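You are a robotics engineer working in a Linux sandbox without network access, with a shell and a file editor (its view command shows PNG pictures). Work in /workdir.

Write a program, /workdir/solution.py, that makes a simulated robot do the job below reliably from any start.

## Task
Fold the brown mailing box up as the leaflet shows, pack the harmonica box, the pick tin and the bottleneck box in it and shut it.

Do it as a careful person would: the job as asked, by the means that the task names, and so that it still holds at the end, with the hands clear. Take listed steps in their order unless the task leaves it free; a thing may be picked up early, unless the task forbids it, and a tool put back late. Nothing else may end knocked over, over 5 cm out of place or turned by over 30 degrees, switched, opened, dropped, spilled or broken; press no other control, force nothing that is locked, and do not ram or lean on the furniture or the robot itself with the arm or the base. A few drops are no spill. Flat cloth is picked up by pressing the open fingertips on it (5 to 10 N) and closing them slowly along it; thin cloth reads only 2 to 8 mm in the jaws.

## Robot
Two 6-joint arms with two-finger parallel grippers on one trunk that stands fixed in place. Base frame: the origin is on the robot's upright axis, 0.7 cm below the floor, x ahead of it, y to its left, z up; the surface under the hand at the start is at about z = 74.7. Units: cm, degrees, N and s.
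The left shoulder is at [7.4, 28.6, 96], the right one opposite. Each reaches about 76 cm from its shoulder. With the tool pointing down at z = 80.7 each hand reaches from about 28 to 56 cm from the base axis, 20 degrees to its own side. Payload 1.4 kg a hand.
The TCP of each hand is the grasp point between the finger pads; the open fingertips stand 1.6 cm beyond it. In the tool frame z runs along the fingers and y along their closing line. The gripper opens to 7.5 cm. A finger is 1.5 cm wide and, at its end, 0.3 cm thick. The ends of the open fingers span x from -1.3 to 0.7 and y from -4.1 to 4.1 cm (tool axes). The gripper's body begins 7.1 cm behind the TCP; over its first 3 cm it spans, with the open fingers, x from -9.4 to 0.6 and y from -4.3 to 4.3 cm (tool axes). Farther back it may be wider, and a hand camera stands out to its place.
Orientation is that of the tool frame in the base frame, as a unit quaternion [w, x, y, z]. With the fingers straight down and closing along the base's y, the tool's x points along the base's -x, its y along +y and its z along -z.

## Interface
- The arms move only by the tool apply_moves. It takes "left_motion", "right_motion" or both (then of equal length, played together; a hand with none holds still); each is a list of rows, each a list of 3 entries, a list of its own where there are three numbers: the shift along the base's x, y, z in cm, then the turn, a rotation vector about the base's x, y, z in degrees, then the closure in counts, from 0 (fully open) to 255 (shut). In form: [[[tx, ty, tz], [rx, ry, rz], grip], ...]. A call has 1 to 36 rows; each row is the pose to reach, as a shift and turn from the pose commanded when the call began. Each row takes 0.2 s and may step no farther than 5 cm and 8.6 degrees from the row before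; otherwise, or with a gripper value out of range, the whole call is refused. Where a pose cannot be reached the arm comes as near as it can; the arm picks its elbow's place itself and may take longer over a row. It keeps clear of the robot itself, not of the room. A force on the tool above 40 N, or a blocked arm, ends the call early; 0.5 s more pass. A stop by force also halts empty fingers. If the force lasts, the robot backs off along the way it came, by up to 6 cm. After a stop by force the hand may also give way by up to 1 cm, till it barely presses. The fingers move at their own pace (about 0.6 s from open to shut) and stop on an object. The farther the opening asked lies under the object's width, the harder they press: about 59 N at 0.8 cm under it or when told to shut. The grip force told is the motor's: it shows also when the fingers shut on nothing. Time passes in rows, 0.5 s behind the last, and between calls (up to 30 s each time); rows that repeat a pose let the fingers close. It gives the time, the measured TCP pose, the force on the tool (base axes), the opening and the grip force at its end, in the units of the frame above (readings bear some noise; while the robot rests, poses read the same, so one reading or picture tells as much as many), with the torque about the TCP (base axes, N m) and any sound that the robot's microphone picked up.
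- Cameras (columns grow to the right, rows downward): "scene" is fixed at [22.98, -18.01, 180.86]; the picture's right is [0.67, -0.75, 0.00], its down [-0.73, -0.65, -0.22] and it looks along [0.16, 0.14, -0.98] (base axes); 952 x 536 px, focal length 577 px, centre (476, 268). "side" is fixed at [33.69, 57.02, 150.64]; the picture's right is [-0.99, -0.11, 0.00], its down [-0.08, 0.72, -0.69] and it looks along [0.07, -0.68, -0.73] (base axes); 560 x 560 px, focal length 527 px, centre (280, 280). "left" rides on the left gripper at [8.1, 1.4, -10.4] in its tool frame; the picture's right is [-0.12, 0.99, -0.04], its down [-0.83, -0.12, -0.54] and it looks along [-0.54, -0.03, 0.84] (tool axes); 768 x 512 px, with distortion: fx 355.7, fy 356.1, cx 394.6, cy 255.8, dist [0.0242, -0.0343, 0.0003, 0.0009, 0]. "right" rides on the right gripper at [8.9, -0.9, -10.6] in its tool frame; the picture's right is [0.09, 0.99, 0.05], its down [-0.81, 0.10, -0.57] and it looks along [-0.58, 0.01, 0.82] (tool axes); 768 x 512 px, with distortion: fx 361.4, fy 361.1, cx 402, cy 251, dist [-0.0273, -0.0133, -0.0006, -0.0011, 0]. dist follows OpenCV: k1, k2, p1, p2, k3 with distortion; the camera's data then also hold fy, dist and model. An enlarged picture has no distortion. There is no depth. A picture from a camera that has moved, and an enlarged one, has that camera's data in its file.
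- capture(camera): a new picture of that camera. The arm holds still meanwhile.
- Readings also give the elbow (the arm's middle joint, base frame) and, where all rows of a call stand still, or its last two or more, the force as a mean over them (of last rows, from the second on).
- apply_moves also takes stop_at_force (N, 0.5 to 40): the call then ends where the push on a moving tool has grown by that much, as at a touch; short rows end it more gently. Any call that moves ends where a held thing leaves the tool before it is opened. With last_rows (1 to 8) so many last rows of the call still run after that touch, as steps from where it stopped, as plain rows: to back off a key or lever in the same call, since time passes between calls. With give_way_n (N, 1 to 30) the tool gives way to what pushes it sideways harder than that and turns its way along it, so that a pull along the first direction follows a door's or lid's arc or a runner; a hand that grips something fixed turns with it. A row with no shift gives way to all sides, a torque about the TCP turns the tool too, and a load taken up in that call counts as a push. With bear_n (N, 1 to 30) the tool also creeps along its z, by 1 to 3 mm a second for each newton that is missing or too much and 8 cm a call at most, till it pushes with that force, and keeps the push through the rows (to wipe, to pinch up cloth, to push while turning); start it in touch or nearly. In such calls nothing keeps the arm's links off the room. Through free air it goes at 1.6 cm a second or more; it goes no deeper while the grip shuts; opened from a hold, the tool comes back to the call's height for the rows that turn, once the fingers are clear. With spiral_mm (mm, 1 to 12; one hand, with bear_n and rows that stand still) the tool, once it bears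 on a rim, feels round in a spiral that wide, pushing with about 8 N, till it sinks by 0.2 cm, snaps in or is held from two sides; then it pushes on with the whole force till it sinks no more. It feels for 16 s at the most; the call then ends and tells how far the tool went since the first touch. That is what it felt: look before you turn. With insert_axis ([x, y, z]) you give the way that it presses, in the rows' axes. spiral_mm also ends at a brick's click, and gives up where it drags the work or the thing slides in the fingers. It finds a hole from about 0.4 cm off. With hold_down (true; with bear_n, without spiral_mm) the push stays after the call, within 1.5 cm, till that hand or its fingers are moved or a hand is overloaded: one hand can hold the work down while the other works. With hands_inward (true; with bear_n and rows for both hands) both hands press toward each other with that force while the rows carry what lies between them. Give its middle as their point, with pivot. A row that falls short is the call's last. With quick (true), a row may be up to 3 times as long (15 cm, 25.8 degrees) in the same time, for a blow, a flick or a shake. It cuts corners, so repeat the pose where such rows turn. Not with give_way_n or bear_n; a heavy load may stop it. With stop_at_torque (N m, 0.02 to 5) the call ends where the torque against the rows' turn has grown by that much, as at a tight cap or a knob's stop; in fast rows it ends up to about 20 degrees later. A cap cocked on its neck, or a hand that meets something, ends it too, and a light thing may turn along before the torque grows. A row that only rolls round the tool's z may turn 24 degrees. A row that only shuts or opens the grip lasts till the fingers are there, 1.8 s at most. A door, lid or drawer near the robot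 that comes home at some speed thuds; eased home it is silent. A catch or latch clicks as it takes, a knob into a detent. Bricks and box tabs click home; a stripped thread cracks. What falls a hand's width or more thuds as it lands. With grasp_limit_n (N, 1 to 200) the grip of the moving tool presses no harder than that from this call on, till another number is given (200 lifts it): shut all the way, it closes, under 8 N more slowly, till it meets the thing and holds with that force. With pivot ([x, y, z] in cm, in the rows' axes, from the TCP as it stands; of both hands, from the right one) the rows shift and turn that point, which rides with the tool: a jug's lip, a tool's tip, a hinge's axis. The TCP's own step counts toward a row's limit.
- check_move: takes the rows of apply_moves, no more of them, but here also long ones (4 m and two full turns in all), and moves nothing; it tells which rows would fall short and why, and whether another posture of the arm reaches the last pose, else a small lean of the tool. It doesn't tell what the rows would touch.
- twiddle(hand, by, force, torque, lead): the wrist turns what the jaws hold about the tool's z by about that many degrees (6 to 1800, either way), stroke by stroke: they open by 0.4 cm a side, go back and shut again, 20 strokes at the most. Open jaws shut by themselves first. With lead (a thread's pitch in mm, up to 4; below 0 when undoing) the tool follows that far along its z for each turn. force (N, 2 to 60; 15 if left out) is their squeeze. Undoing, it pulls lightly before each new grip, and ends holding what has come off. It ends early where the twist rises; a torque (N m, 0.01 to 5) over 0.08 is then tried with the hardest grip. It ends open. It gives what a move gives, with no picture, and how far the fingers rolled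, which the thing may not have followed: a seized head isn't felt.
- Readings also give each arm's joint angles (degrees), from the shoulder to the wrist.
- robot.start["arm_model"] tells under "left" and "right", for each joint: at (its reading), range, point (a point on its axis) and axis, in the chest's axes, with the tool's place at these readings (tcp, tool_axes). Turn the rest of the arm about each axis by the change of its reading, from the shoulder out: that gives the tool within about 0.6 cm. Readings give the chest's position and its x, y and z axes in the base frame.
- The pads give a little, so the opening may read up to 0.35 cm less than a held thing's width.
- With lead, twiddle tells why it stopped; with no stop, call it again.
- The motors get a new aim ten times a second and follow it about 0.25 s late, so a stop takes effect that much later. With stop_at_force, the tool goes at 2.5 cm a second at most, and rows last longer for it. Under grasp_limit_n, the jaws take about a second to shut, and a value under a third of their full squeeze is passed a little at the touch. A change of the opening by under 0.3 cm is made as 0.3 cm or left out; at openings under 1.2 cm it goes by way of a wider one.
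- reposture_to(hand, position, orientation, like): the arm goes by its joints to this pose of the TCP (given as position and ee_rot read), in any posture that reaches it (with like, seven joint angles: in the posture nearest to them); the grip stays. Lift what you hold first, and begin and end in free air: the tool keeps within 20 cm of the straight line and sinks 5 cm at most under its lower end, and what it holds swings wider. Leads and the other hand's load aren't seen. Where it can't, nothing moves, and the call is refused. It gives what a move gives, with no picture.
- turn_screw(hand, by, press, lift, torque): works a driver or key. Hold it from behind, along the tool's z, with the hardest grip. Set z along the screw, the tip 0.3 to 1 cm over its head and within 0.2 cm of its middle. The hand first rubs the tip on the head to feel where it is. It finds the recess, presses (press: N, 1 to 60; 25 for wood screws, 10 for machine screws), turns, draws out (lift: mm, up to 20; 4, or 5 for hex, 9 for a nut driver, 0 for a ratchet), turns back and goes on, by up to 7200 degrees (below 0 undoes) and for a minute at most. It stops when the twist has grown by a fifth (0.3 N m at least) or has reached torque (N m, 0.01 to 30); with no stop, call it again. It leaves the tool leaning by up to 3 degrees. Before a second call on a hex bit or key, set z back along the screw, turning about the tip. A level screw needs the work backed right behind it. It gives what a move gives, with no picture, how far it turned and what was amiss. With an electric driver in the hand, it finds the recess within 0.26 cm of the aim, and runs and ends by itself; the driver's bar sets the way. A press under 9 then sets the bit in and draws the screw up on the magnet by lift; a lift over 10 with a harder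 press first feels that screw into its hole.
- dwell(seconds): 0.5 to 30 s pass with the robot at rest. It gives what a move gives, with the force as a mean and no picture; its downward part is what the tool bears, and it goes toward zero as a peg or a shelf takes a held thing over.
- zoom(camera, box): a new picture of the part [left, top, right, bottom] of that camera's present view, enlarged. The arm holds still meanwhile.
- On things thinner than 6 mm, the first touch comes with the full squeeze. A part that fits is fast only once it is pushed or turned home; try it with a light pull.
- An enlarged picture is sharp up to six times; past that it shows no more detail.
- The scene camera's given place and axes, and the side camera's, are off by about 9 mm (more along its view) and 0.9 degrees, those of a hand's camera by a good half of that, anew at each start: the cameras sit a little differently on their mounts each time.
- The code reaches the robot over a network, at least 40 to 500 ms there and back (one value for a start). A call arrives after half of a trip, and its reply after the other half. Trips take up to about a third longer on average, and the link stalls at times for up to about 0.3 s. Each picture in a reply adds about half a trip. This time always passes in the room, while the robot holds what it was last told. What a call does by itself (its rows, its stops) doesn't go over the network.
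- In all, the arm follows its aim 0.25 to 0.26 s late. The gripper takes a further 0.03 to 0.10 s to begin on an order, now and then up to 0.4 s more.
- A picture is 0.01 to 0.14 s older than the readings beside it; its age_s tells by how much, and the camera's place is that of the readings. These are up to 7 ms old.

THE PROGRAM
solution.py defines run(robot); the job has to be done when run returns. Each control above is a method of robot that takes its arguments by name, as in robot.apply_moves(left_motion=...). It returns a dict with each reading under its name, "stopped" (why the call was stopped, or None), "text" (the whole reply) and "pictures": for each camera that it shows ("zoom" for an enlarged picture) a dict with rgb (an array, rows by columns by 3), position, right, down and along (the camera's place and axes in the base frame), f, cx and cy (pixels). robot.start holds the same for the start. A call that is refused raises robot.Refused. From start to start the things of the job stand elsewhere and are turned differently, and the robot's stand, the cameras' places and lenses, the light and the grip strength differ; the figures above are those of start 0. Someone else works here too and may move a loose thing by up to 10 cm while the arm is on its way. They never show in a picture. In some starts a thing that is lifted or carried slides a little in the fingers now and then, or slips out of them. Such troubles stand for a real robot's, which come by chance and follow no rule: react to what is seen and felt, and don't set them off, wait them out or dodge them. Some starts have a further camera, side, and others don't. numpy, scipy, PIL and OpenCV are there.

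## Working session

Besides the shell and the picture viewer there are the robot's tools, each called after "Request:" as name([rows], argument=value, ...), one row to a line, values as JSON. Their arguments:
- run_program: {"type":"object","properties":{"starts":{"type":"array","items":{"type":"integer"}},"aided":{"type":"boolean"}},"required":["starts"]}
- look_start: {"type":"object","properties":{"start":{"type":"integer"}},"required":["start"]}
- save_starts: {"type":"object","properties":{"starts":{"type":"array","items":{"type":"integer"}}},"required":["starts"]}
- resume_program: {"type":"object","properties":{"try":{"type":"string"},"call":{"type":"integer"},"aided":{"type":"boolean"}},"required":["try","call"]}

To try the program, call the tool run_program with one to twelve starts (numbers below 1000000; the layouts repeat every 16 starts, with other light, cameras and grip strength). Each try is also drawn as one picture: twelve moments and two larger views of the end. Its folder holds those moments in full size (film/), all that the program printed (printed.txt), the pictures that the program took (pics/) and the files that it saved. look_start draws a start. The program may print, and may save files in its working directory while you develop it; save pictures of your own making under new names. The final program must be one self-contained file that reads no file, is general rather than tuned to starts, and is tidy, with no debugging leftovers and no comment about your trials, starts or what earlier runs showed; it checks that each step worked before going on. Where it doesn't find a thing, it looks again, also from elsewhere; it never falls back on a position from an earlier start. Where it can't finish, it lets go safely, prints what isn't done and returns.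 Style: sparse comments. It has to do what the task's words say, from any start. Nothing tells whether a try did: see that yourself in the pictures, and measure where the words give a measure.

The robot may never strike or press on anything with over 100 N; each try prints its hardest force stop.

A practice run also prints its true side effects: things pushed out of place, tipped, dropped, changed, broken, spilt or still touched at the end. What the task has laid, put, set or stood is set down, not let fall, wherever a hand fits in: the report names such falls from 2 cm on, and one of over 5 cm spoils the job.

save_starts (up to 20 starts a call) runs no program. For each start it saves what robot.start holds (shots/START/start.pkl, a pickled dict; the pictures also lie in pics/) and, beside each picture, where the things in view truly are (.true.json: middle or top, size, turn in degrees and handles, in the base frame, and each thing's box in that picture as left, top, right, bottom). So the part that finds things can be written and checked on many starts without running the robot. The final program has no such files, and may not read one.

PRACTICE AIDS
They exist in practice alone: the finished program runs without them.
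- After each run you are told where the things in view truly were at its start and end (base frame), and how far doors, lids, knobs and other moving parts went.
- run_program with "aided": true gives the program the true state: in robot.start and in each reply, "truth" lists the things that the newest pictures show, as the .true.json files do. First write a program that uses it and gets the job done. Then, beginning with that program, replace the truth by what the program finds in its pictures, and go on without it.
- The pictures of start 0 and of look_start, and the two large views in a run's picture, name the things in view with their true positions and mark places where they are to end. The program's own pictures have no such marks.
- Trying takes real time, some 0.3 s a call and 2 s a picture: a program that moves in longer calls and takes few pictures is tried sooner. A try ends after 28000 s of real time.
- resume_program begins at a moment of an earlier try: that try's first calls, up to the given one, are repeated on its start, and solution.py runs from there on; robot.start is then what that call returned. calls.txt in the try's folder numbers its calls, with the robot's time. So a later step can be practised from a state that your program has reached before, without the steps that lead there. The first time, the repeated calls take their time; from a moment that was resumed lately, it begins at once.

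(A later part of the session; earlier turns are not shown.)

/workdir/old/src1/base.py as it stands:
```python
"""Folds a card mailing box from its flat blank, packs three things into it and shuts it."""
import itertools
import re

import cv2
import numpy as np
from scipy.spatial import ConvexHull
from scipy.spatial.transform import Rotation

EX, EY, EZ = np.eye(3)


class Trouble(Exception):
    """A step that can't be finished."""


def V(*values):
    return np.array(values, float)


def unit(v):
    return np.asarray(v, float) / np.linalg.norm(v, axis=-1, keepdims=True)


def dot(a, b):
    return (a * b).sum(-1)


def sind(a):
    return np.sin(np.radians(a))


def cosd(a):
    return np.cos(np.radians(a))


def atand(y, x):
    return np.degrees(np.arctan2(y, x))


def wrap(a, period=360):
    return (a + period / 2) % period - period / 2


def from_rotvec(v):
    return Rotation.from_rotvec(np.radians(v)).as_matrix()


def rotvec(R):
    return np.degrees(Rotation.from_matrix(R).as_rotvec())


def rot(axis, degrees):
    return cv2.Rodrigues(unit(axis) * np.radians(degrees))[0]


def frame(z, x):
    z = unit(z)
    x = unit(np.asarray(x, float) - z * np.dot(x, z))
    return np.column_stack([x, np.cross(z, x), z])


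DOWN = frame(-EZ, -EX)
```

View /workdir/tmp/v.png

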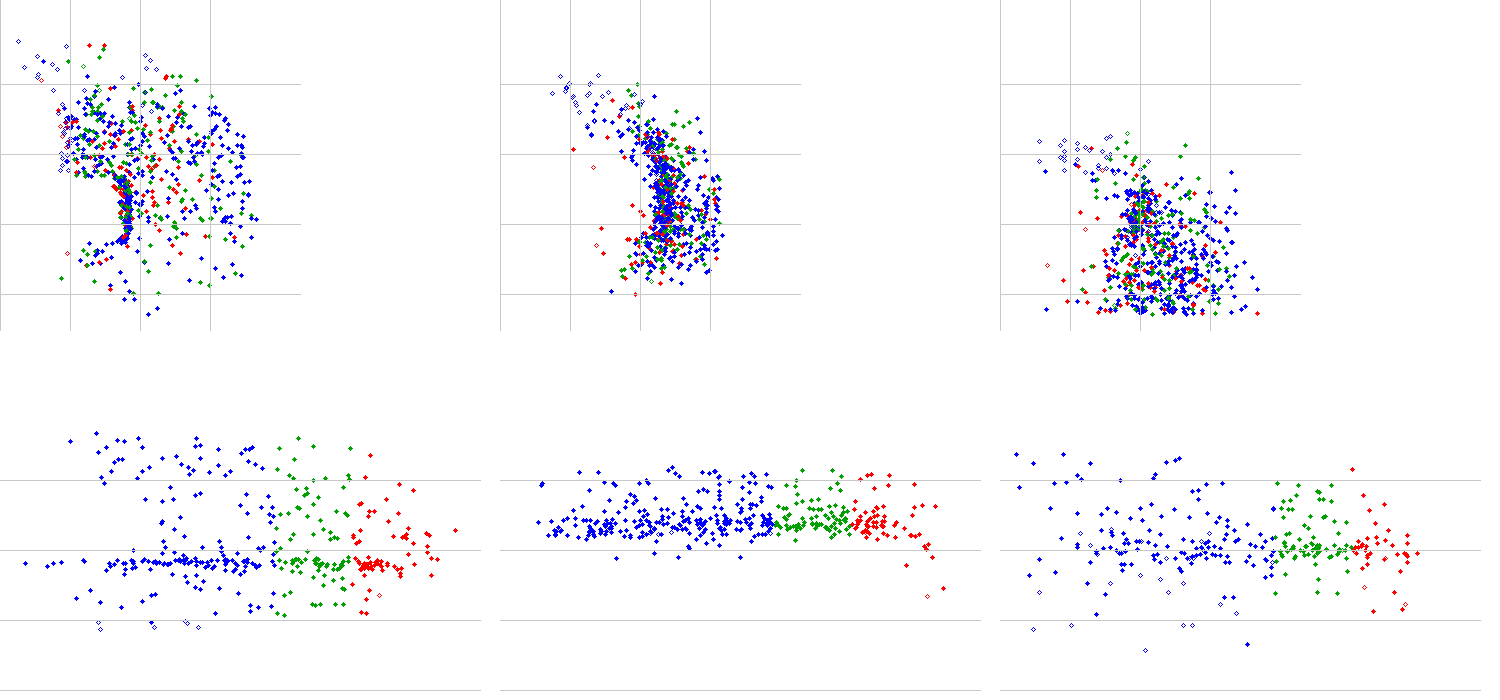

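```bash
cd /workdir && ls && wc -l src/*.py exp/*.py && cat src/base.py src/model.py src/arm.py
```

```text
__pycache__
dev.py
exp
lg
mk.py
mk.sh
mv.py
old
pics
py
runs
shots
solution.py
src
start0
tmp
tools.py
  171 src/arm.py
   91 src/base.py
   58 src/belief.py
  128 src/devlib.py
   91 src/devrig.py
  205 src/job.py
  159 src/model.py
  179 src/plan.py
  141 src/rig.py
  147 src/view.py
   33 exp/common.py
   18 exp/e1.py
   28 exp/e10.py
   20 exp/e11.py
   25 exp/e2.py
   25 exp/e3.py
   17 exp/e4.py
   36 exp/e5.py
   19 exp/e6.py
   36 exp/e7.py
   33 exp/e8.py
   35 exp/e9.py
 1695 total
"""Folds a card mailing box from its flat blank, packs three things into it and shuts it."""
import collections
import itertools
import re

import cv2
import numpy as np
from numpy.linalg import inv, norm
from scipy.spatial.distance import cdist
from scipy.spatial.transform import Rotation

EX, EY, EZ = np.eye(3)


class Trouble(Exception):
    """A step that can't be finished."""


def V(*values):
    return np.array(values, float)


def unit(v):
    return np.asarray(v, float) / np.linalg.norm(v, axis=-1, keepdims=True)


def dot(a, b):
    return (a * b).sum(-1)


def sind(a):
    return np.sin(np.radians(a))


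def cosd(a):
    return np.cos(np.radians(a))


def atand(y, x):
    return np.degrees(np.arctan2(y, x))


def wrap(a, period=360):
    return (a + period / 2) % period - period / 2


def from_rotvec(v):
    return Rotation.from_rotvec(np.radians(v)).as_matrix()


def rotvec(R):
    return np.degrees(Rotation.from_matrix(R).as_rotvec())


def rot(axis, degrees):
    return cv2.Rodrigues(unit(axis) * np.radians(degrees))[0]


def frame(z, x):
    z = unit(z)
    x = unit(np.asarray(x, float) - z * np.dot(x, z))
    return np.column_stack([x, np.cross(z, x), z])


def pose(p=(0, 0, 0), R=np.eye(3)):
    T = np.zeros(np.shape(R)[:-2] + (4, 4))
    T[..., :3, :3], T[..., :3, 3], T[..., 3, 3] = R, p, 1
    return T


def split(T):
    return T[..., :3, 3], T[..., :3, :3]


def moved(T, points):
    return points @ np.swapaxes(T[..., :3, :3], -1, -2) + T[..., None, :3, 3]


def shifted(x=0.0, y=0.0, z=0.0):
    return pose((x, y, z))


def turned(axis, degrees):
    return pose(R=rot(axis, degrees))


def steps(first, last, step):
    return np.linspace(first, last, int(abs(last - first) / step + 1.99))


DOWN = frame(-EZ, -EX)


# ---------------------------------------------------------------- the blank
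# Blank frame: origin under the middle of the floor, x across, y toward the lid, z up.

HALF_CARD = 0.15
STATE = ['x', 'y', 'z', 'yaw']


class Panel:
    def __init__(self, name, parent, hinge, outward, outline):
        self.name, self.parent = name, parent
        self.hinge = V(*hinge, HALF_CARD)
        self.axis = np.cross(V(*outward, 0), EZ)
        poly = np.array(outline, float)
        self.outline = poly if cv2.contourArea(np.float32(poly), True) > 0 else poly[::-1]
        self.crease = pose(self.hinge, frame(-EZ, -self.axis))
        hull = cv2.convexHull(np.float32(poly))[:, 0].astype(float)
        along = np.roll(hull, -1, 0) - hull
        self.normals = along[:, ::-1] * [1, -1] / np.linalg.norm(along, axis=1)[:, None]
        self.offsets = (self.normals * hull).sum(1)


def mirrored(half):
    return half + [(-x, y) for x, y in half[::-1]]


def make_panels():
    panels = [
        Panel('floor', None, (0, 0), (1, 0), mirrored([(8.65, -9.15), (8.65, 9.15)])),
        Panel('front', 'floor', (0, -9.15), (0, -1), mirrored([(8.79, -9.15), (8.79, -14.27), (8.39, -14.27)])),
        Panel('top', 'front', (0, -14.27), (0, -1), mirrored([(8.39, -14.27), (8.39, -14.92)])),
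        Panel('inner', 'top', (0, -14.92), (0, -1),
              mirrored([(8.39, -14.92), (8.1, -19.8), (6.52, -19.8), (6.32, -20.1), (3.2, -20.1), (3.0, -19.8)])),
        Panel('back', 'floor', (0, 9.15), (0, 1), mirrored([(8.67, 9.15), (8.67, 14.27), (8.25, 14.27)])),
        Panel('lid', 'back', (0, 14.27), (0, 1), mirrored([(8.25, 14.27), (8.25, 31.56)])),
        Panel('flap', 'lid', (0, 31.56), (0, 1), mirrored([(7.72, 31.56), (6.5, 35.83)]))]
    for s, tag in ((1, '+'), (-1, '-')):
        def on_side(points):
            return [(s * x, y) for x, y in points]
        panels += [
            Panel('side' + tag, 'floor', (s * 8.65, 0), (s, 0),
                  on_side([(8.65, -8.85), (13.76, -8.85), (13.76, 8.85), (8.65, 8.85)])),
            Panel('front ear' + tag, 'side' + tag, (0, -8.85), (0, -1),
                  on_side([(8.98, -8.85), (13.6, -8.85), (13.6, -12.8), (12.6, -14.77), (8.98, -14.77)])),
            Panel('back ear' + tag, 'side' + tag, (0, 8.85), (0, 1),
                  on_side([(8.98, 8.85), (13.6, 8.85), (13.6, 12.65), (12.6, 14.65), (8.98, 14.65)])),
            Panel('wing' + tag, 'lid', (s * 8.25, 0), (s, 0),
                  on_side([(8.25, 14.89), (9.05, 15.05), (9.9, 15.63), (10.78, 16.62), (11.68, 17.95),
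                           (12.5, 19.57), (12.5, 29.2), (8.25, 30.94)]))]
    return {p.name: p for p in panels}


PANELS = make_panels()
NAMES = list(PANELS)
KEYS = STATE + NAMES[1:]


def lineage(name):
    return [] if name == 'floor' else [name] + lineage(PANELS[name].parent)


def make_edge_samples(spacing=0.6):
    """Points on the panels' borders: panel, place, outward direction, and the crease they lie on (0: a cut edge)."""
    rows = []
    slots = [np.array([(a, -8.71), (a, -8.22), (a + 3.66, -8.22), (a + 3.66, -8.71)]) for a in (-6.6, 2.94)]
    for i, panel in enumerate(PANELS.values()):
        joined = [p for p in PANELS.values() if p.parent and panel.name in (p.name, p.parent)]
        for poly in [panel.outline] + (slots if i == 0 else []):
            for a, b in zip(poly, np.roll(poly, -1, 0)):
                length = np.linalg.norm(b - a)
                if length < 0.6:
                    continue
                t = (b - a) / length
                crease = [NAMES.index(p.name) for p in joined
                          if max(abs(np.cross(p.axis, V(*e, 0) - p.hinge)[2]) for e in (a, b)) < 0.02]
                n = max(1, round(length / spacing))
                rows += [(i, *(a + (b - a) * (k + 0.5) / n), t[1], -t[0], max(crease + [0])) for k in range(n)]
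    rows = np.array(rows)
    flat = np.zeros((len(rows), 1))
    return (rows[:, 0].astype(int), np.hstack([rows[:, 1:3], flat + HALF_CARD]),
            np.hstack([rows[:, 3:5], flat]), rows[:, 5].astype(int))


EDGE_PANEL, EDGE_POINT, EDGE_OUT, EDGE_CREASE = make_edge_samples()
MOVED_BY = np.array([[h in lineage(n) for h in NAMES[1:]] for n in NAMES])


class Box(dict):
    """The blank's place on the table and the angle of each crease."""

    def __init__(self, *args, **values):
        super().__init__({k: 0.0 for k in KEYS})
        self.update(*args, **values)

    def but(self, changes):
        return Box({**self, **changes})

    @property
    def T(self):
        return pose((self['x'], self['y'], self['z']), rot(EZ, self['yaw']))

    def at(self, x, y, z):
        return (self.T @ V(x, y, z, 1))[:3]

    def frames(self, T=None):
        """Where each panel's part of the flat blank has gone."""
        out = {'floor': self.T if T is None else T}
        for name in NAMES[1:]:
            panel = PANELS[name]
            turn = rot(panel.axis, self[name])
            out[name] = out[panel.parent] @ pose(panel.hinge - turn @ panel.hinge, turn)
        return out

    def crease(self, name):
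        """In the blank's frame: x along the crease, y outward and z downward as seen from the panel it hangs on."""
        return self.frames(np.eye(4))[PANELS[name].parent] @ PANELS[name].crease

    def edges(self, eye):
        """The border samples that show from `eye`: index, place, direction, outward direction, face normal."""
        frames = self.frames()
        ts, Rs = split(np.array(list(frames.values()))[EDGE_PANEL])
        P = np.einsum('nij,nj->ni', Rs, EDGE_POINT) + ts
        out = np.einsum('nij,nj->ni', Rs, EDGE_OUT)
        facing = np.sign(((eye - P) * Rs[:, :, 2]).sum(1))
        face = Rs[:, :, 2] * facing[:, None]
        bend = np.array([0.0] + [self[n] for n in NAMES[1:]])[EDGE_CREASE] * facing
        P = P + HALF_CARD * (face - out * np.tan(np.radians(np.clip(bend, 0, 130)) / 2)[:, None])
        shows = (EDGE_CREASE == 0) | (np.abs(bend) > 35)
        for i, name in enumerate(NAMES):
            t, R = split(frames[name])
            a, b = (P - t) @ R - V(0, 0, HALF_CARD), (eye - t) @ R - V(0, 0, HALF_CARD)
            for level in (HALF_CARD - 0.02, 0.02 - HALF_CARD):
                u = (level - a[:, 2]) / (b[2] - a[:, 2] + 1e-9)
                hit = a[:, :2] + u[:, None] * (b - a)[:, :2]
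                inside = (hit @ PANELS[name].normals.T < PANELS[name].offsets + 0.05).all(1)
                shows &= ~(inside & (u * np.linalg.norm(b - a, axis=1) > 0.1) & (u < 1) & (EDGE_PANEL != i))
        k = np.flatnonzero(shows)
        return k, P[k], np.cross(Rs[k, :, 2], out[k]), out[k], face[k]

    def jacobian(self, k, P):
        J = np.zeros((len(P), 3, len(KEYS)))
        J[:, :, :3] = np.eye(3)
        J[:, :, 3] = np.radians(np.cross(EZ, P - self.at(0, 0, 0)))
        frames = self.frames()
        for j, name in enumerate(NAMES[1:]):
            t, R = split(frames[name])
            m = MOVED_BY[EDGE_PANEL[k], j]
            J[m, :, 4 + j] = np.radians(np.cross(R @ PANELS[name].axis, P[m] - t - R @ PANELS[name].hinge))
        return J

    def distances(self, P, T=None):
        """About how far points are from each panel."""
        out = {}
        for name, F in self.frames(T).items():
            p = (P - F[:3, 3]) @ F[:3, :3]
            beside = np.max([p[..., 0] * a + p[..., 1] * b - c for (a, b), c in zip(PANELS[name].normals, PANELS[name].offsets)], 0)
            out[name] = np.hypot(np.maximum(beside, 0), p[..., 2] - HALF_CARD) - HALF_CARD
        return out


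# ---------------------------------------------------------------- the arms
# A hand's place is always that of the middle between its fingertips.

TIP = V(-0.25, 0, 1.6)
WRIST = V(-4.4, 0, -16.67) - TIP
UPPER_ARM, FOREARM, WRIST_LINK, ELBOW_KINK = 26.4, 25.23, 7.4, 13.76
FULL_OPENING = 7.5
JOINT_STIFFNESS = V(80, 80, 80, 10, 10, 10)
NO_PUSH = np.zeros(6)


def force(f, lever=(0, 0, 0)):
    return np.r_[f, np.cross(lever, f)]


def nudged(T, shift):
    return pose(T[:3, 3] + shift[3:], from_rotvec(shift[:3]) @ T[:3, :3])


def hand_pose(side, q):
    q = np.moveaxis(q, -1, 0)[..., None]
    out, n = EX * cosd(q[0]) + EY * sind(q[0]), EY * cosd(q[0]) - EX * sind(q[0])
    upper, fore, d = (out * sind(a) + EZ * cosd(a) for a in (q[1], q[1] + q[2] - ELBOW_KINK, q[1] + q[2] + q[3]))
    z, x0 = d * cosd(q[4]) + n * sind(q[4]), np.cross(n, d)
    x = x0 * cosd(q[5]) + np.cross(z, x0) * sind(q[5])
    R = np.stack([x, np.cross(z, x), z], -1)
    return pose(V(6, 30 * side, 96) + 2 * out + UPPER_ARM * upper + FOREARM * fore + WRIST_LINK * d - R @ WRIST, R)


class Posture:
    """The joints of an arm whose hand has the pose `T`, which may be a stack of poses."""

    def __init__(self, side, T):
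        root, (tip, R) = V(6, 30 * side, 96), split(T)
        wrist, z = tip + R @ WRIST, R[..., 2]
        out = unit((wrist - root) * [1, 1, 0])
        n = np.cross(EZ, out)
        d = unit(z - n * dot(z, n)[..., None])
        shoulder, knuckle = root + 2 * out, wrist - WRIST_LINK * d
        r, h = dot(knuckle - shoulder, out), (knuckle - shoulder)[..., 2]
        self.stretch = np.hypot(r, h)
        c = np.clip((self.stretch ** 2 - UPPER_ARM ** 2 - FOREARM ** 2) / (2 * UPPER_ARM * FOREARM), -1, 1)
        q2 = atand(r, h) - atand(FOREARM * np.sqrt(1 - c * c), UPPER_ARM + FOREARM * c)
        q3 = np.degrees(np.arccos(c)) + ELBOW_KINK
        q4 = wrap(atand(dot(d, out), d[..., 2]) - q2 - q3)
        q5 = np.degrees(np.arcsin(dot(z, n)))
        x0 = np.cross(n, d)
        q6 = atand(dot(np.cross(x0, R[..., 0]), z), dot(x0, R[..., 0]))
        self.q = np.stack([atand(out[..., 1], out[..., 0]), q2, q3, q4, q5, q6], -1)
        elbow = shoulder + UPPER_ARM * (out * sind(q2)[..., None] + EZ * cosd(q2)[..., None])
        self.T, self.tip, self.R, self.down = T, tip, R, d
        self.points, self.axes = [root, shoulder, elbow, knuckle, wrist, wrist], [EZ, n, n, n, x0, z]

    def margin(self, zeros=0):
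        """Degrees left to the nearest end of a joint."""
        q = np.abs(self.q - zeros)
        return np.min([(50.6 - self.stretch) * 5, 170 - q[..., 2], 87 - q[..., 3], 84 - q[..., 4], 117 - q[..., 5]], 0)

    def links(self):
        """The arm above the hand as (end, end, radius)."""
        _, shoulder, elbow, knuckle, wrist, _ = self.points
        return [(shoulder, elbow, 4.5), (elbow, knuckle, 4.0), (knuckle, wrist, 3.8), (wrist, wrist - 7 * self.axes[4], 3.4)]

    def joint_effects(self):
        return np.array([np.r_[a, np.radians(np.cross(a, self.tip - p))] for a, p in zip(self.axes, self.points)]).T

    def torques(self, push):
        """The joints' torques for a push, given as force (N) and moment (N cm) about the fingertips."""
        J = self.joint_effects()
        return (np.degrees(push[:3] @ J[3:]) + push[3:] @ J[:3]) / 100

    def pushing(self, push):
        """The pose to ask for so that the soft joints give that push at this one."""
        return nudged(self.T, self.joint_effects() @ np.degrees(self.torques(push) / JOINT_STIFFNESS))

    def error_terms(self, push=NO_PUSH):
        """How the hand's true place depends on the joints' zeros, their sag, their play and the arm's seat."""
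        _, shoulder, elbow, knuckle, wrist, _ = self.points
        masses = [(1.3, (shoulder + elbow) / 2), (0.9, (elbow + knuckle) / 2),
                  (0.45, knuckle + 5 * self.down - 5 * self.axes[4]), (0.35, wrist + 3 * self.axes[5]),
                  (0.7, self.tip + self.R @ V(-3.95, 0, -9.1))]
        load = V(0, *[0.098 * sum(m * (c - self.points[j]) for m, c in masses[j - 1:]) @ np.cross(self.axes[j], EZ)
                      for j in range(1, 6)]) - self.torques(push)
        J = self.joint_effects()
        return np.hstack([J, (J * load)[:, 1:5], (J * np.tanh(load / V(1, 1, 1, 0.1, 0.05, 1)))[:, 3:5], np.eye(6)])


ARM_ERROR = np.r_[np.zeros(6), 0.03, 0.04, 0.25, 0.25, 0.22, 0.05, np.zeros(6)]
ARM_DOUBT = np.r_[0.6, 0.8, 0.6, 2.0, 1.8, 1.8, 0.03, 0.04, 0.1, 0.1, 0.08, 0.05, [0.15] * 3, [0.15] * 3]
JOINT_SCATTER = V(0.14, 0.04, 0.07, 0.12, 0.12, 0.25)


def block(xs, ys, zs):
    return list(itertools.product(xs, ys, zs))


def hand_pieces(opening, camera):
    """The hand as convex pieces, in tool axes from the fingertips: four of the fingers, then body and camera."""
    pieces = []
    for s in (1, -1):
        def ys(thickness):
            return s * opening / 2, s * (opening / 2 + thickness)
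        middle = block((-5.0, 0.75), ys(1.5), [-4.9])
        pieces += [block((-0.55, 0.55), ys(0.25), [0]) + middle,
                   middle + block([-9.15], ys(2.2), [-6.3]) + block((-9.15, 0.85), ys(2.5), [-8.2])]
    wide = max(4.3, opening / 2 + 2.5)
    pieces += [block((-9.15, 0.85), (-wide, wide), (-8.0, -10.8)), block((-9.0, -1.2), (-3, 3), (-10.8, -16)),
               np.array(block((-1.5, 1.5), (-1.3, 1.3), (-1.6, 1.4))) + camera + V(0.5, 0, -0.6),
               np.array(block((-9.5, 0), (-0.7, 0.7), (-1.2, 0))) + camera]
    return [np.array(p, float) for p in pieces]


def hand_balls(opening, camera):
    """The hand as balls (x, y, z, radius), which are the more generous the farther they are from the fingertips."""
    balls = []
    for depth in (0.25, 0.9, 1.6, 2.4, 3.3, 4.4, 5.7, 7.2):
        r = np.interp(depth, [0, 4.9, 8.2], [0.13, 0.75, 1.25])
        xs = np.linspace(np.interp(depth, [0, 4.9, 6.3], [-0.55, -5.0, -9.15]) + r, 0.65 - r, 3 + (depth > 5))
        balls += [(*c, r) for c in block(xs, (-opening / 2 - r, opening / 2 + r), [-depth])]
    wide = max(4.3, opening / 2 + 2.5) - 1.5
    balls += [(*c, 1.6) for c in block((-7.7, -4.2, -0.7), np.linspace(-wide, wide, 4), [-9.4])]
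    balls += [(-5, 0, -13, 3.7), (*(camera + V(0.5, 0, -0.7)), 1.9)] + [(*(camera - V(x, 0, 0.6)), 0.9) for x in (2.5, 5)]
    balls = np.array(balls)
    balls[:, 3] += 0.06 * norm(balls[:, :3] * [1, 0, 1], axis=1)
    return balls


class Arm:
    def __init__(self, name, start):
        self.name, self.side = name, 1 if name == 'left' else -1
        self.error = ARM_ERROR
        self.read(start)
        self.wanted = self.sent = self.reading
        self.wanted_opening, self.push = self.opening, NO_PUSH
        self.camera = (inv(self.reading) @ V(*start['pictures'][name]['position'], 1))[:3]

    def read(self, reply):
        w, x, y, z = reply[self.name + '_ee_rot']
        self.reading = pose(reply[self.name + '_position'], Rotation.from_quat([x, y, z, w]).as_matrix()) @ pose(TIP)
        self.force = V(*reply.get(self.name + '_mean force', reply[self.name + '_contact_force']))
        self.opening = reply[self.name + '_grip_width']

    def shift(self, T, push):
        return Posture(self.side, T).error_terms(push) @ self.error

    def truly(self, T):
        return nudged(T, self.shift(T, self.push))

    def as_read(self, T, push):
        return nudged(T, -self.shift(nudged(T, -self.shift(T, push)), push))

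    @property
    def pose(self):
        return self.truly(self.reading)

    @property
    def tip(self):
        return self.pose[:3, 3]

    @property
    def aim(self):
        return self.truly(self.wanted)

    def bulk(self, posture):
        """The whole arm as a few large balls: their middles and radii."""
        hand = np.array([(0, 0, -1, 1.5), (-2, 0, -5, 3.5), (-4, 0, -10, 5), (*self.camera, 2)])
        links = [(a + (b - a) * u, r) for (a, b, r), n in zip(posture.links(), (3, 5, 1, 2)) for u in np.linspace(1, 0, n, False)]
        middles = np.concatenate([moved(posture.T, hand[:, :3]), np.stack([c for c, _ in links], -2)], -2)
        return middles, np.r_[hand[:, 3], [r for _, r in links]]
```

```bash
cd /workdir && cat src/rig.py src/plan.py
```

```text
# ---------------------------------------------------------------- the robot

def find_fingertip(view, tip, R, y):
    """The picture point of the fingertip's corner that is expected at `y` along the closing line, or None."""
    centre = view.project(tip + R @ V(0.55, y, 0))
    up = unit(centre - view.project(tip + R @ V(0.6, y + 0.05 * np.sign(y), -1)))
    right, k, step = V(-up[1], up[0]), view.f[0] / np.linalg.norm(tip - view.p), 0.02
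    a, b = np.arange(-1.8, 1.8, step), np.arange(1.8, -3, -step)
    red = view.sample(view.rgb, centre + k * (a[None, :, None] * right + b[:, None, None] * up)).max(2)
    dark = cv2.threshold(red, 0, 1, cv2.THRESH_BINARY_INV + cv2.THRESH_OTSU)[1]
    dark = cv2.morphologyEx(dark, cv2.MORPH_OPEN, np.ones((11, 7), np.uint8))
    count, labels, stats, _ = cv2.connectedComponentsWithStats(dark)
    if count < 2:
        return None
    i = 1 + np.argmax(stats[1:, cv2.CC_STAT_AREA])
    finger, top = labels == i, stats[i, cv2.CC_STAT_TOP]
    if not 3 < top < len(b) - 55 or finger[top + 10].sum() * step > 0.75 or finger[top + 50].sum() * step > 1.6:
        return None
    return centre + k * ((a[0] + np.flatnonzero(finger[top + 4]).mean() * step) * right + (b[top] + step / 2) * up)


class Rig:
    def __init__(self, robot):
        self.robot = robot
        self.left, self.right = self.arms = [Arm(name, robot.start) for name in ('left', 'right')]
        self.fixed = {name: View(pic) for name, pic in robot.start['pictures'].items() if name in ('scene', 'side')}
        self.belief = Belief()
        for arm in self.arms:
            arm.error = self.belief.x[self.belief.part[arm.name + ' arm']]

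    @property
    def box(self):
        return self.belief.box

    def other(self, arm):
        return self.right if arm is self.left else self.left

    def call(self, control, **arguments):
        reply = getattr(self.robot, control)(**arguments)
        if 'left_position' in reply:
            for arm in self.arms:
                arm.read(reply)
        return reply

    def move(self, arm, path, step=3.0, turn=7.0, rest=0, **options):
        """Takes a hand through waypoints (pose, opening, push); what is left out or None stays."""
        now, rows = (arm.aim, arm.wanted_opening, arm.push), []
        for waypoint in path:
            goal = [old if new is None else new for new, old in itertools.zip_longest(waypoint, now)]
            shift = np.r_[rotvec((goal[0] @ inv(now[0]))[:3, :3]), (goal[0] - now[0])[:3, 3]]
            count = int(max(norm(shift[3:]) / step, norm(shift[:3]) / turn) + norm((goal[2] - now[2])[:3]) / 4 + 0.99) or 1
            for u in np.arange(1, count + 1) / count:
                push = now[2] + (goal[2] - now[2]) * u
                rows.append((arm.as_read(nudged(now[0], shift * u), push), goal[1], push))
            now = goal
        rows += rows[-1:] * rest
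        return all(self.play(arm, rows[i:i + 36], options) for i in range(0, len(rows), 36))

    def play(self, arm, rows, options):
        poses = [Posture(arm.side, T).pushing(push) for T, _, push in rows]
        motion = [[((T - arm.sent) @ V(*-TIP, 1))[:3].tolist(), rotvec((T @ inv(arm.sent))[:3, :3]).tolist(),
                   int(np.clip(round(255 * (1 - row[1] / FULL_OPENING)), 0, 255))] for T, row in zip(poses, rows)]
        reply = self.call('apply_moves', **{arm.name + '_motion': motion}, **options)
        ended = reply['stopped'] or re.search(r'out of reach|stopped in row|short by', reply['text'])
        (arm.wanted, arm.wanted_opening, arm.push), arm.sent = rows[-1], poses[-1]
        if ended:
            row = re.search(r'row (\d+)', reply['text'])
            arm.wanted_opening = rows[min(int(row.group(1)), len(rows)) - 1 if row else -1][1]
            arm.wanted, arm.sent, arm.push = arm.reading, arm.reading, NO_PUSH
        return not ended

    def go(self, arm, T=None, opening=None, push=None, **options):
        return self.move(arm, [(T, opening, push)], **options)

    def home_in(self, arm, T, within=0.15, tries=2):
        """Makes up for the joints' friction till the hand is where it should be."""
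        for _ in range(tries):
            miss = T[:3, 3] - arm.tip
            if norm(miss) > within:
                self.go(arm, pose(miss * min(1, 1.5 / norm(miss))) @ arm.aim)

    def view(self, camera, centre=None, size=None):
        """A new picture, enlarged to `size` cm around `centre` if that is given, placed by the present estimate."""
        arm = {'left': self.left, 'right': self.right}.get(camera)
        if centre is None:
            view = View(self.call('capture', camera=camera)['pictures'][camera])
        else:
            whole = self.view(camera) if arm else self.fixed[camera]
            if not arm:
                whole.place(self.belief.x[self.belief.part[camera]].copy())
            half = min(whole.f[0] * size / 2 / np.linalg.norm(centre - whole.p), whole.h / 2 - 1)
            middle = np.clip(whole.project(centre), half, V(whole.w, whole.h) - half)
            part = [int(v) for v in (*(middle - half), *(middle + half))]
            view = View(self.call('zoom', camera=camera, box=part)['pictures']['zoom'])
        return self.placed(view, camera)

    def placed(self, view, camera):
        arm = {'left': self.left, 'right': self.right}.get(camera)
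        part = self.belief.part
        view.terms = np.zeros((6, len(self.belief.x)))
        if arm:
            posture = Posture(arm.side, arm.reading)
            J = posture.joint_effects() * JOINT_SCATTER
            view.pivot, view.scatter = posture.tip, J @ J.T + np.diag(np.repeat([0.1, 0.04], 3) ** 2)
            view.terms[:, part[camera + ' arm']] = posture.error_terms(arm.push)
            view.terms[:, part[camera]] = np.kron(np.eye(2), posture.R)
        else:
            view.terms[:, part[camera]] = np.eye(6)
            view.scatter = np.diag(np.repeat([0.015, 0.03], 3) ** 2)
        view.place(view.terms @ self.belief.x)
        for each in self.arms:
            T = each.pose
            for piece in hand_pieces(each.opening, each.camera)[:6 if each is arm else None]:
                view.hide(moved(T, piece), 0.25 if each is arm else 0.6)
            for a, b, radius in Posture(each.side, T).links() if each is not arm else []:
                view.hide(np.linspace(a, b, 6), radius + 0.5)
        return view

    def look(self, camera, guesses=(), centre=None, size=None):
        self.last_view = self.view(camera, centre, size)
        return self.belief.absorb(self.last_view, guesses)

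    def sight_fingers(self, arm):
        """Learns from the fingertips in a hand's picture how its camera sits on the hand."""
        view = self.view(arm.name, arm.tip, 10)
        view.place(np.zeros(6))
        ys = [0.0] if arm.opening < 0.3 else [s * (arm.opening / 2 + 0.12) for s in (1, -1)]
        tip, R = split(arm.reading)
        found = [find_fingertip(view, tip, R, y) for y in ys]
        if any(uv is None for uv in found):
            return False
        corners = moved(arm.reading, np.array([(0.55, y, 0) for y in ys]))
        expected = view.project(corners)
        A = np.zeros((expected.size, len(self.belief.x)))
        for j, nudge in enumerate(np.kron(np.eye(2), R).T):
            view.place(0.05 * nudge)
            A[:, self.belief.part[arm.name].start + j] = (view.project(corners) - expected).ravel() / 0.05
        self.belief.measure(A, (np.array(found) - expected).ravel(), 0.003 * view.f[0])
        return True


# ---------------------------------------------------------------- planning

TIP_BALLS, FINGER_BALLS = 12, 52
SHELF_MIDDLE, SHELF_HALF = V(0, 0, 84), V(14, 37, 6)
Stage = collections.namedtuple('Stage', 'T opening angles floor', defaults=({}, np.eye(4)))


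def lean(degrees):
    return turned(-EX, degrees)


def spot(out, up, inward=0.0):
    """A hand's frame beside a crease, with the jaws across it and leaning `inward`."""
    return shifted(0, out, -up) @ lean(inward)


def on_flap(angle, radius):
    """The frame of a hand that holds a flap by its faces, `radius` from the crease."""
    return lean(angle - 90) @ shifted(z=-radius)


def grips(places, tilts, cost):
    """Ways to set the hand in a frame: along its x, tilted about the closing line, either way round."""
    ways = list(itertools.product(places, tilts, (0, 180)))
    return (np.array([shifted(x) @ turned(EY, tilt) @ turned(EZ, flip) for x, tilt, flip in ways]),
            np.array([cost(x, tilt) for x, tilt, _ in ways]))


def gap(balls, others):
    (P, r), (Q, s) = balls, others
    Q, s = Q.reshape(-1, 3), np.broadcast_to(s, Q.shape[:-1]).ravel()
    return ((cdist(P.reshape(-1, 3), Q) - s).min(1).reshape(P.shape[:-1]) - r).min(-1)


def hand_at(arm, T, opening):
    balls = hand_balls(opening, arm.camera)
    return moved(T, balls[:, :3]), balls[:, 3]


def room(balls, box, floor=None, held=()):
    """How far balls are from the table and the box. In the blank's frame, if the floor's pose in it is given."""
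    P, r = balls
    distances = box.distances(P, floor)
    for name in held:
        distances[name][..., :FINGER_BALLS] = np.inf
    least = np.min([*distances.values(), P[..., 2] - (box['z'] if floor is None else 0)], 0)
    return (least - r)[..., TIP_BALLS if held else 0:].min(-1)


class Stroke:
    """A hand's work on the box: its stages in the frame `base`, the grips to choose from and the panels it touches."""

    def __init__(self, base, stages, ways, held, back_off=4.0, steadied=False):
        self.base, self.stages, (self.grips, self.costs) = base, stages, ways
        self.held, self.back_off, self.steadied = held, back_off, steadied
        first = base @ stages[0].T @ self.grips @ shifted(z=-back_off)
        self.poses = np.stack([first] + [stage.floor @ base @ stage.T @ self.grips for stage in stages], 1)
        self.rooms = None

    def room(self, arm, box):
        if self.rooms is None:
            self.rooms = np.min([room(hand_at(arm, self.poses[:, i], stage.opening), box.but(stage.angles), stage.floor, self.held)
                                 for i, stage in enumerate(self.stages[:1] + self.stages)], 0)
        return 0.5 + self.rooms


class Planner(Rig):
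    """Scores are in cm of clearance, or the like of it; 1 is ample and 0 is none."""

    def ease(self, arm, T):
        posture = Posture(arm.side, T)
        P, r = arm.bulk(posture)
        shelf = norm(np.maximum(np.abs(P - SHELF_MIDDLE) - SHELF_HALF, 0), axis=-1)
        seats = norm(np.maximum(np.abs(np.abs(P) - V(6, 30, 93)) - V(0, 0, 4), 0), axis=-1) - 6
        body = np.delete(np.minimum(shelf, seats) - r, [4, 5, 6], -1).min(-1)
        return np.minimum((posture.margin(arm.error[:6]) - 2) / 10, (body - 1) / 3)

    def scores(self, arm, stroke, box):
        return np.minimum(self.ease(arm, box.T @ stroke.poses).min(1), np.minimum(stroke.room(arm, box), 1))

    def bulk(self, arm, T=None):
        return arm.bulk(Posture(arm.side, arm.pose if T is None else T))

    def way_cost(self, arm, T):
        return np.abs(Posture(arm.side, T).q - Posture(arm.side, arm.pose).q).max(-1) / 1000

    def choose(self, stroke, box):
        """The best (score, arm, grip, pose of the other hand that steadies the box)."""
        options = []
        for arm in self.arms:
            scores = self.scores(arm, stroke, box)
            costs = stroke.costs + self.way_cost(arm, box.T @ stroke.poses[:, 0])
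            best = [i for i in np.argsort(costs - scores) if scores[i] > 0]
            if not stroke.steadied:
                options += [(scores[i] - costs[i], scores[i], arm, stroke.grips[i], None) for i in best[:1]]
            elif best:
                holds, hold_scores, hold_costs = self.holds(self.other(arm), stroke, box)
                holder = self.bulk(self.other(arm), box.T @ holds)
                for i in best[::len(best) // 20 + 1]:
                    both = np.minimum(np.minimum(hold_scores, scores[i]), (gap(holder, self.bulk(arm, box.T @ stroke.poses[i])) - 2) / 4)
                    j = np.argmax(both - hold_costs - (both <= 0))
                    options.append((both[j] - hold_costs[j] - costs[i], both[j], arm, stroke.grips[i], holds[j]))
        return max([o for o in options if o[1] > 0], key=lambda o: o[0], default=(0, 0, None, None, None))[1:]

    def holds(self, arm, stroke, box):
        """Poses in which shut fingers can press the blank on the table, with their scores and costs."""
        states = [box.but(stage.angles) for stage in stroke.stages[::-2]]
        points = block((-5.5, 0, 5.5), (-5.5, 0, 5.5), [0.3])
        for name, ys in (('lid', (17, 24)), ('inner', (-12, -17.5))):
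            if all(abs(state[n]) < 4 for state in states for n in lineage(name)):
                points += block((-4.5, 4.5), ys, [0.3])
        tilts = [(0, 0)] + list(itertools.product((22, 40), range(0, 360, 45)))
        Rs = [rot(EZ, way) @ rot(EX, tilt) @ rot(EZ, roll) @ DOWN for tilt, way in tilts for roll in range(0, 360, 60)]
        poses = np.concatenate([pose(p, np.array(Rs)) for p in points])
        scores = np.minimum(self.ease(arm, box.T @ poses), self.ease(arm, box.T @ poses @ shifted(z=-4)))
        keep = np.argsort(-scores)[:max((scores > 0).sum(), 1)]
        poses, scores = poses[keep], np.minimum(scores[keep], 1)
        for state in states:
            scores = np.minimum(scores, room(hand_at(arm, poses, 0), state, np.eye(4), ['floor']) * 1.5)
        stays = np.abs(box.T @ poses - arm.aim).max((1, 2)) < 1
        stays &= self.way_cost(arm, box.T @ poses) < 0.008
        return poses, scores, self.way_cost(arm, box.T @ poses) + 0.5 * (1 + poses[:, 2, 2]) + 0.2 * ~stays

    def route(self, arm, goal, opening, load=None):
        """Poses on a clear way to `goal`, or None. `load` is what the hand holds, as balls in its frame."""
        ends, box, rng = np.array([arm.aim, goal]), self.box, np.random.default_rng(0)
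        q = Posture(arm.side, ends).q
        shares = np.r_[np.linspace(0, 1, 6, False), np.linspace(1, 2, 28, False), np.linspace(2, 3, 7)]
        blend = np.maximum(1 - np.abs(shares[:, None] - np.arange(4)), 0)
        for scatter, count in ((0, 1), (12, 6), (30, 12)):
            knots = []
            for height in (0, 7, 12, 18, 26, 34) * count:
                raised = [shifted(z=max(box['z'] + height - T[2, 3], 0)) @ T for T in ends]
                vias = Posture(arm.side, np.array(raised)).q + rng.normal(size=(2, 6)) * scatter * V(1, 0.5, 0.5, 1, 1, 2)
                knots.append([q[0], *np.clip(vias, [-140, -60, 40, -78, -76, -108], [140, 100, 160, 78, 76, 108]), q[1]])
            T = hand_pose(arm.side, blend @ np.array(knots))
            hand, bulk = hand_at(arm, T, max(opening, arm.opening)), self.bulk(arm, T)
            parts = [hand, (bulk[0][..., 4:, :], bulk[1][4:])] + ([(moved(T, load[0]), load[1])] if load else [])
            clear = np.min([np.minimum(room(part, box), self.clear_of_things(part)) for part in parts]
                           + [3 * self.ease(arm, T), gap(bulk, self.bulk(self.other(arm))) - 1.5], 0)
            turn = np.degrees(norm(np.diff(T[..., :3, :3], axis=1), axis=(2, 3)) / 1.414)
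            rows = np.cumsum(np.maximum(norm(np.diff(T[..., :3, 3], axis=1), axis=2) / 3.8, turn / 7.2), 1)
            rows = np.pad(rows, ((0, 0), (1, 0)))
            needed = np.minimum(np.minimum(clear[:, :1] + 0.5 * rows, clear[:, -1:] + 0.5 * (rows[:, -1:] - rows)) - 0.4, 2.0)
            short = np.maximum(needed - clear, 0).max(1)
            i = np.argmin(rows[:, -1] + 30 * short)
            if short[i] < 0.1 + scatter / 35:
                at = np.interp(steps(0, rows[i, -1], 1), rows[i], shares)[1:-1]
                return [*hand_pose(arm.side, np.maximum(1 - np.abs(at[:, None] - np.arange(4)), 0) @ knots[i]), goal]
        return None

    def travel(self, arm, goal, opening=None, load=None):
        opening = arm.wanted_opening if opening is None else opening
        self.let_up(arm)
        way = self.route(arm, goal, opening, load)
        if way is None or gap(self.bulk(arm, goal), self.bulk(self.other(arm))) < 2:
            self.park(self.other(arm))
            way = self.route(arm, goal, opening, load)
        if way is None or not self.move(arm, [(T, opening) for T in way], step=4.4, turn=8):
            raise Trouble('the %s hand found no clear way' % arm.name)

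    def park(self, arm):
        self.let_up(arm)
        goal = pose((17, 54 * arm.side, 99), rot(EZ, 50 * arm.side) @ DOWN)
        if norm(goal - arm.aim) > 1:
            self.move(arm, [(T,) for T in self.route(arm, goal, arm.opening) or [arm.aim]], step=4.4, turn=8)

    def let_up(self, arm):
        """Takes a hand off the blank that it has been steadying."""
        if arm.push.any():
            self.move(arm, [(None, None, NO_PUSH), (arm.aim @ shifted(z=-4),)])

    def steady(self, arm, hold):
        T = self.box.T @ hold
        if not (arm.push.any() and self.way_cost(arm, T) < 0.008 and norm(T - arm.aim) < 2):
            self.travel(arm, T @ shifted(z=-4), 0)
            self.move(arm, [(T @ shifted(z=-1),), (T,), (None, None, force(-12 * EZ))], step=1.5)
```

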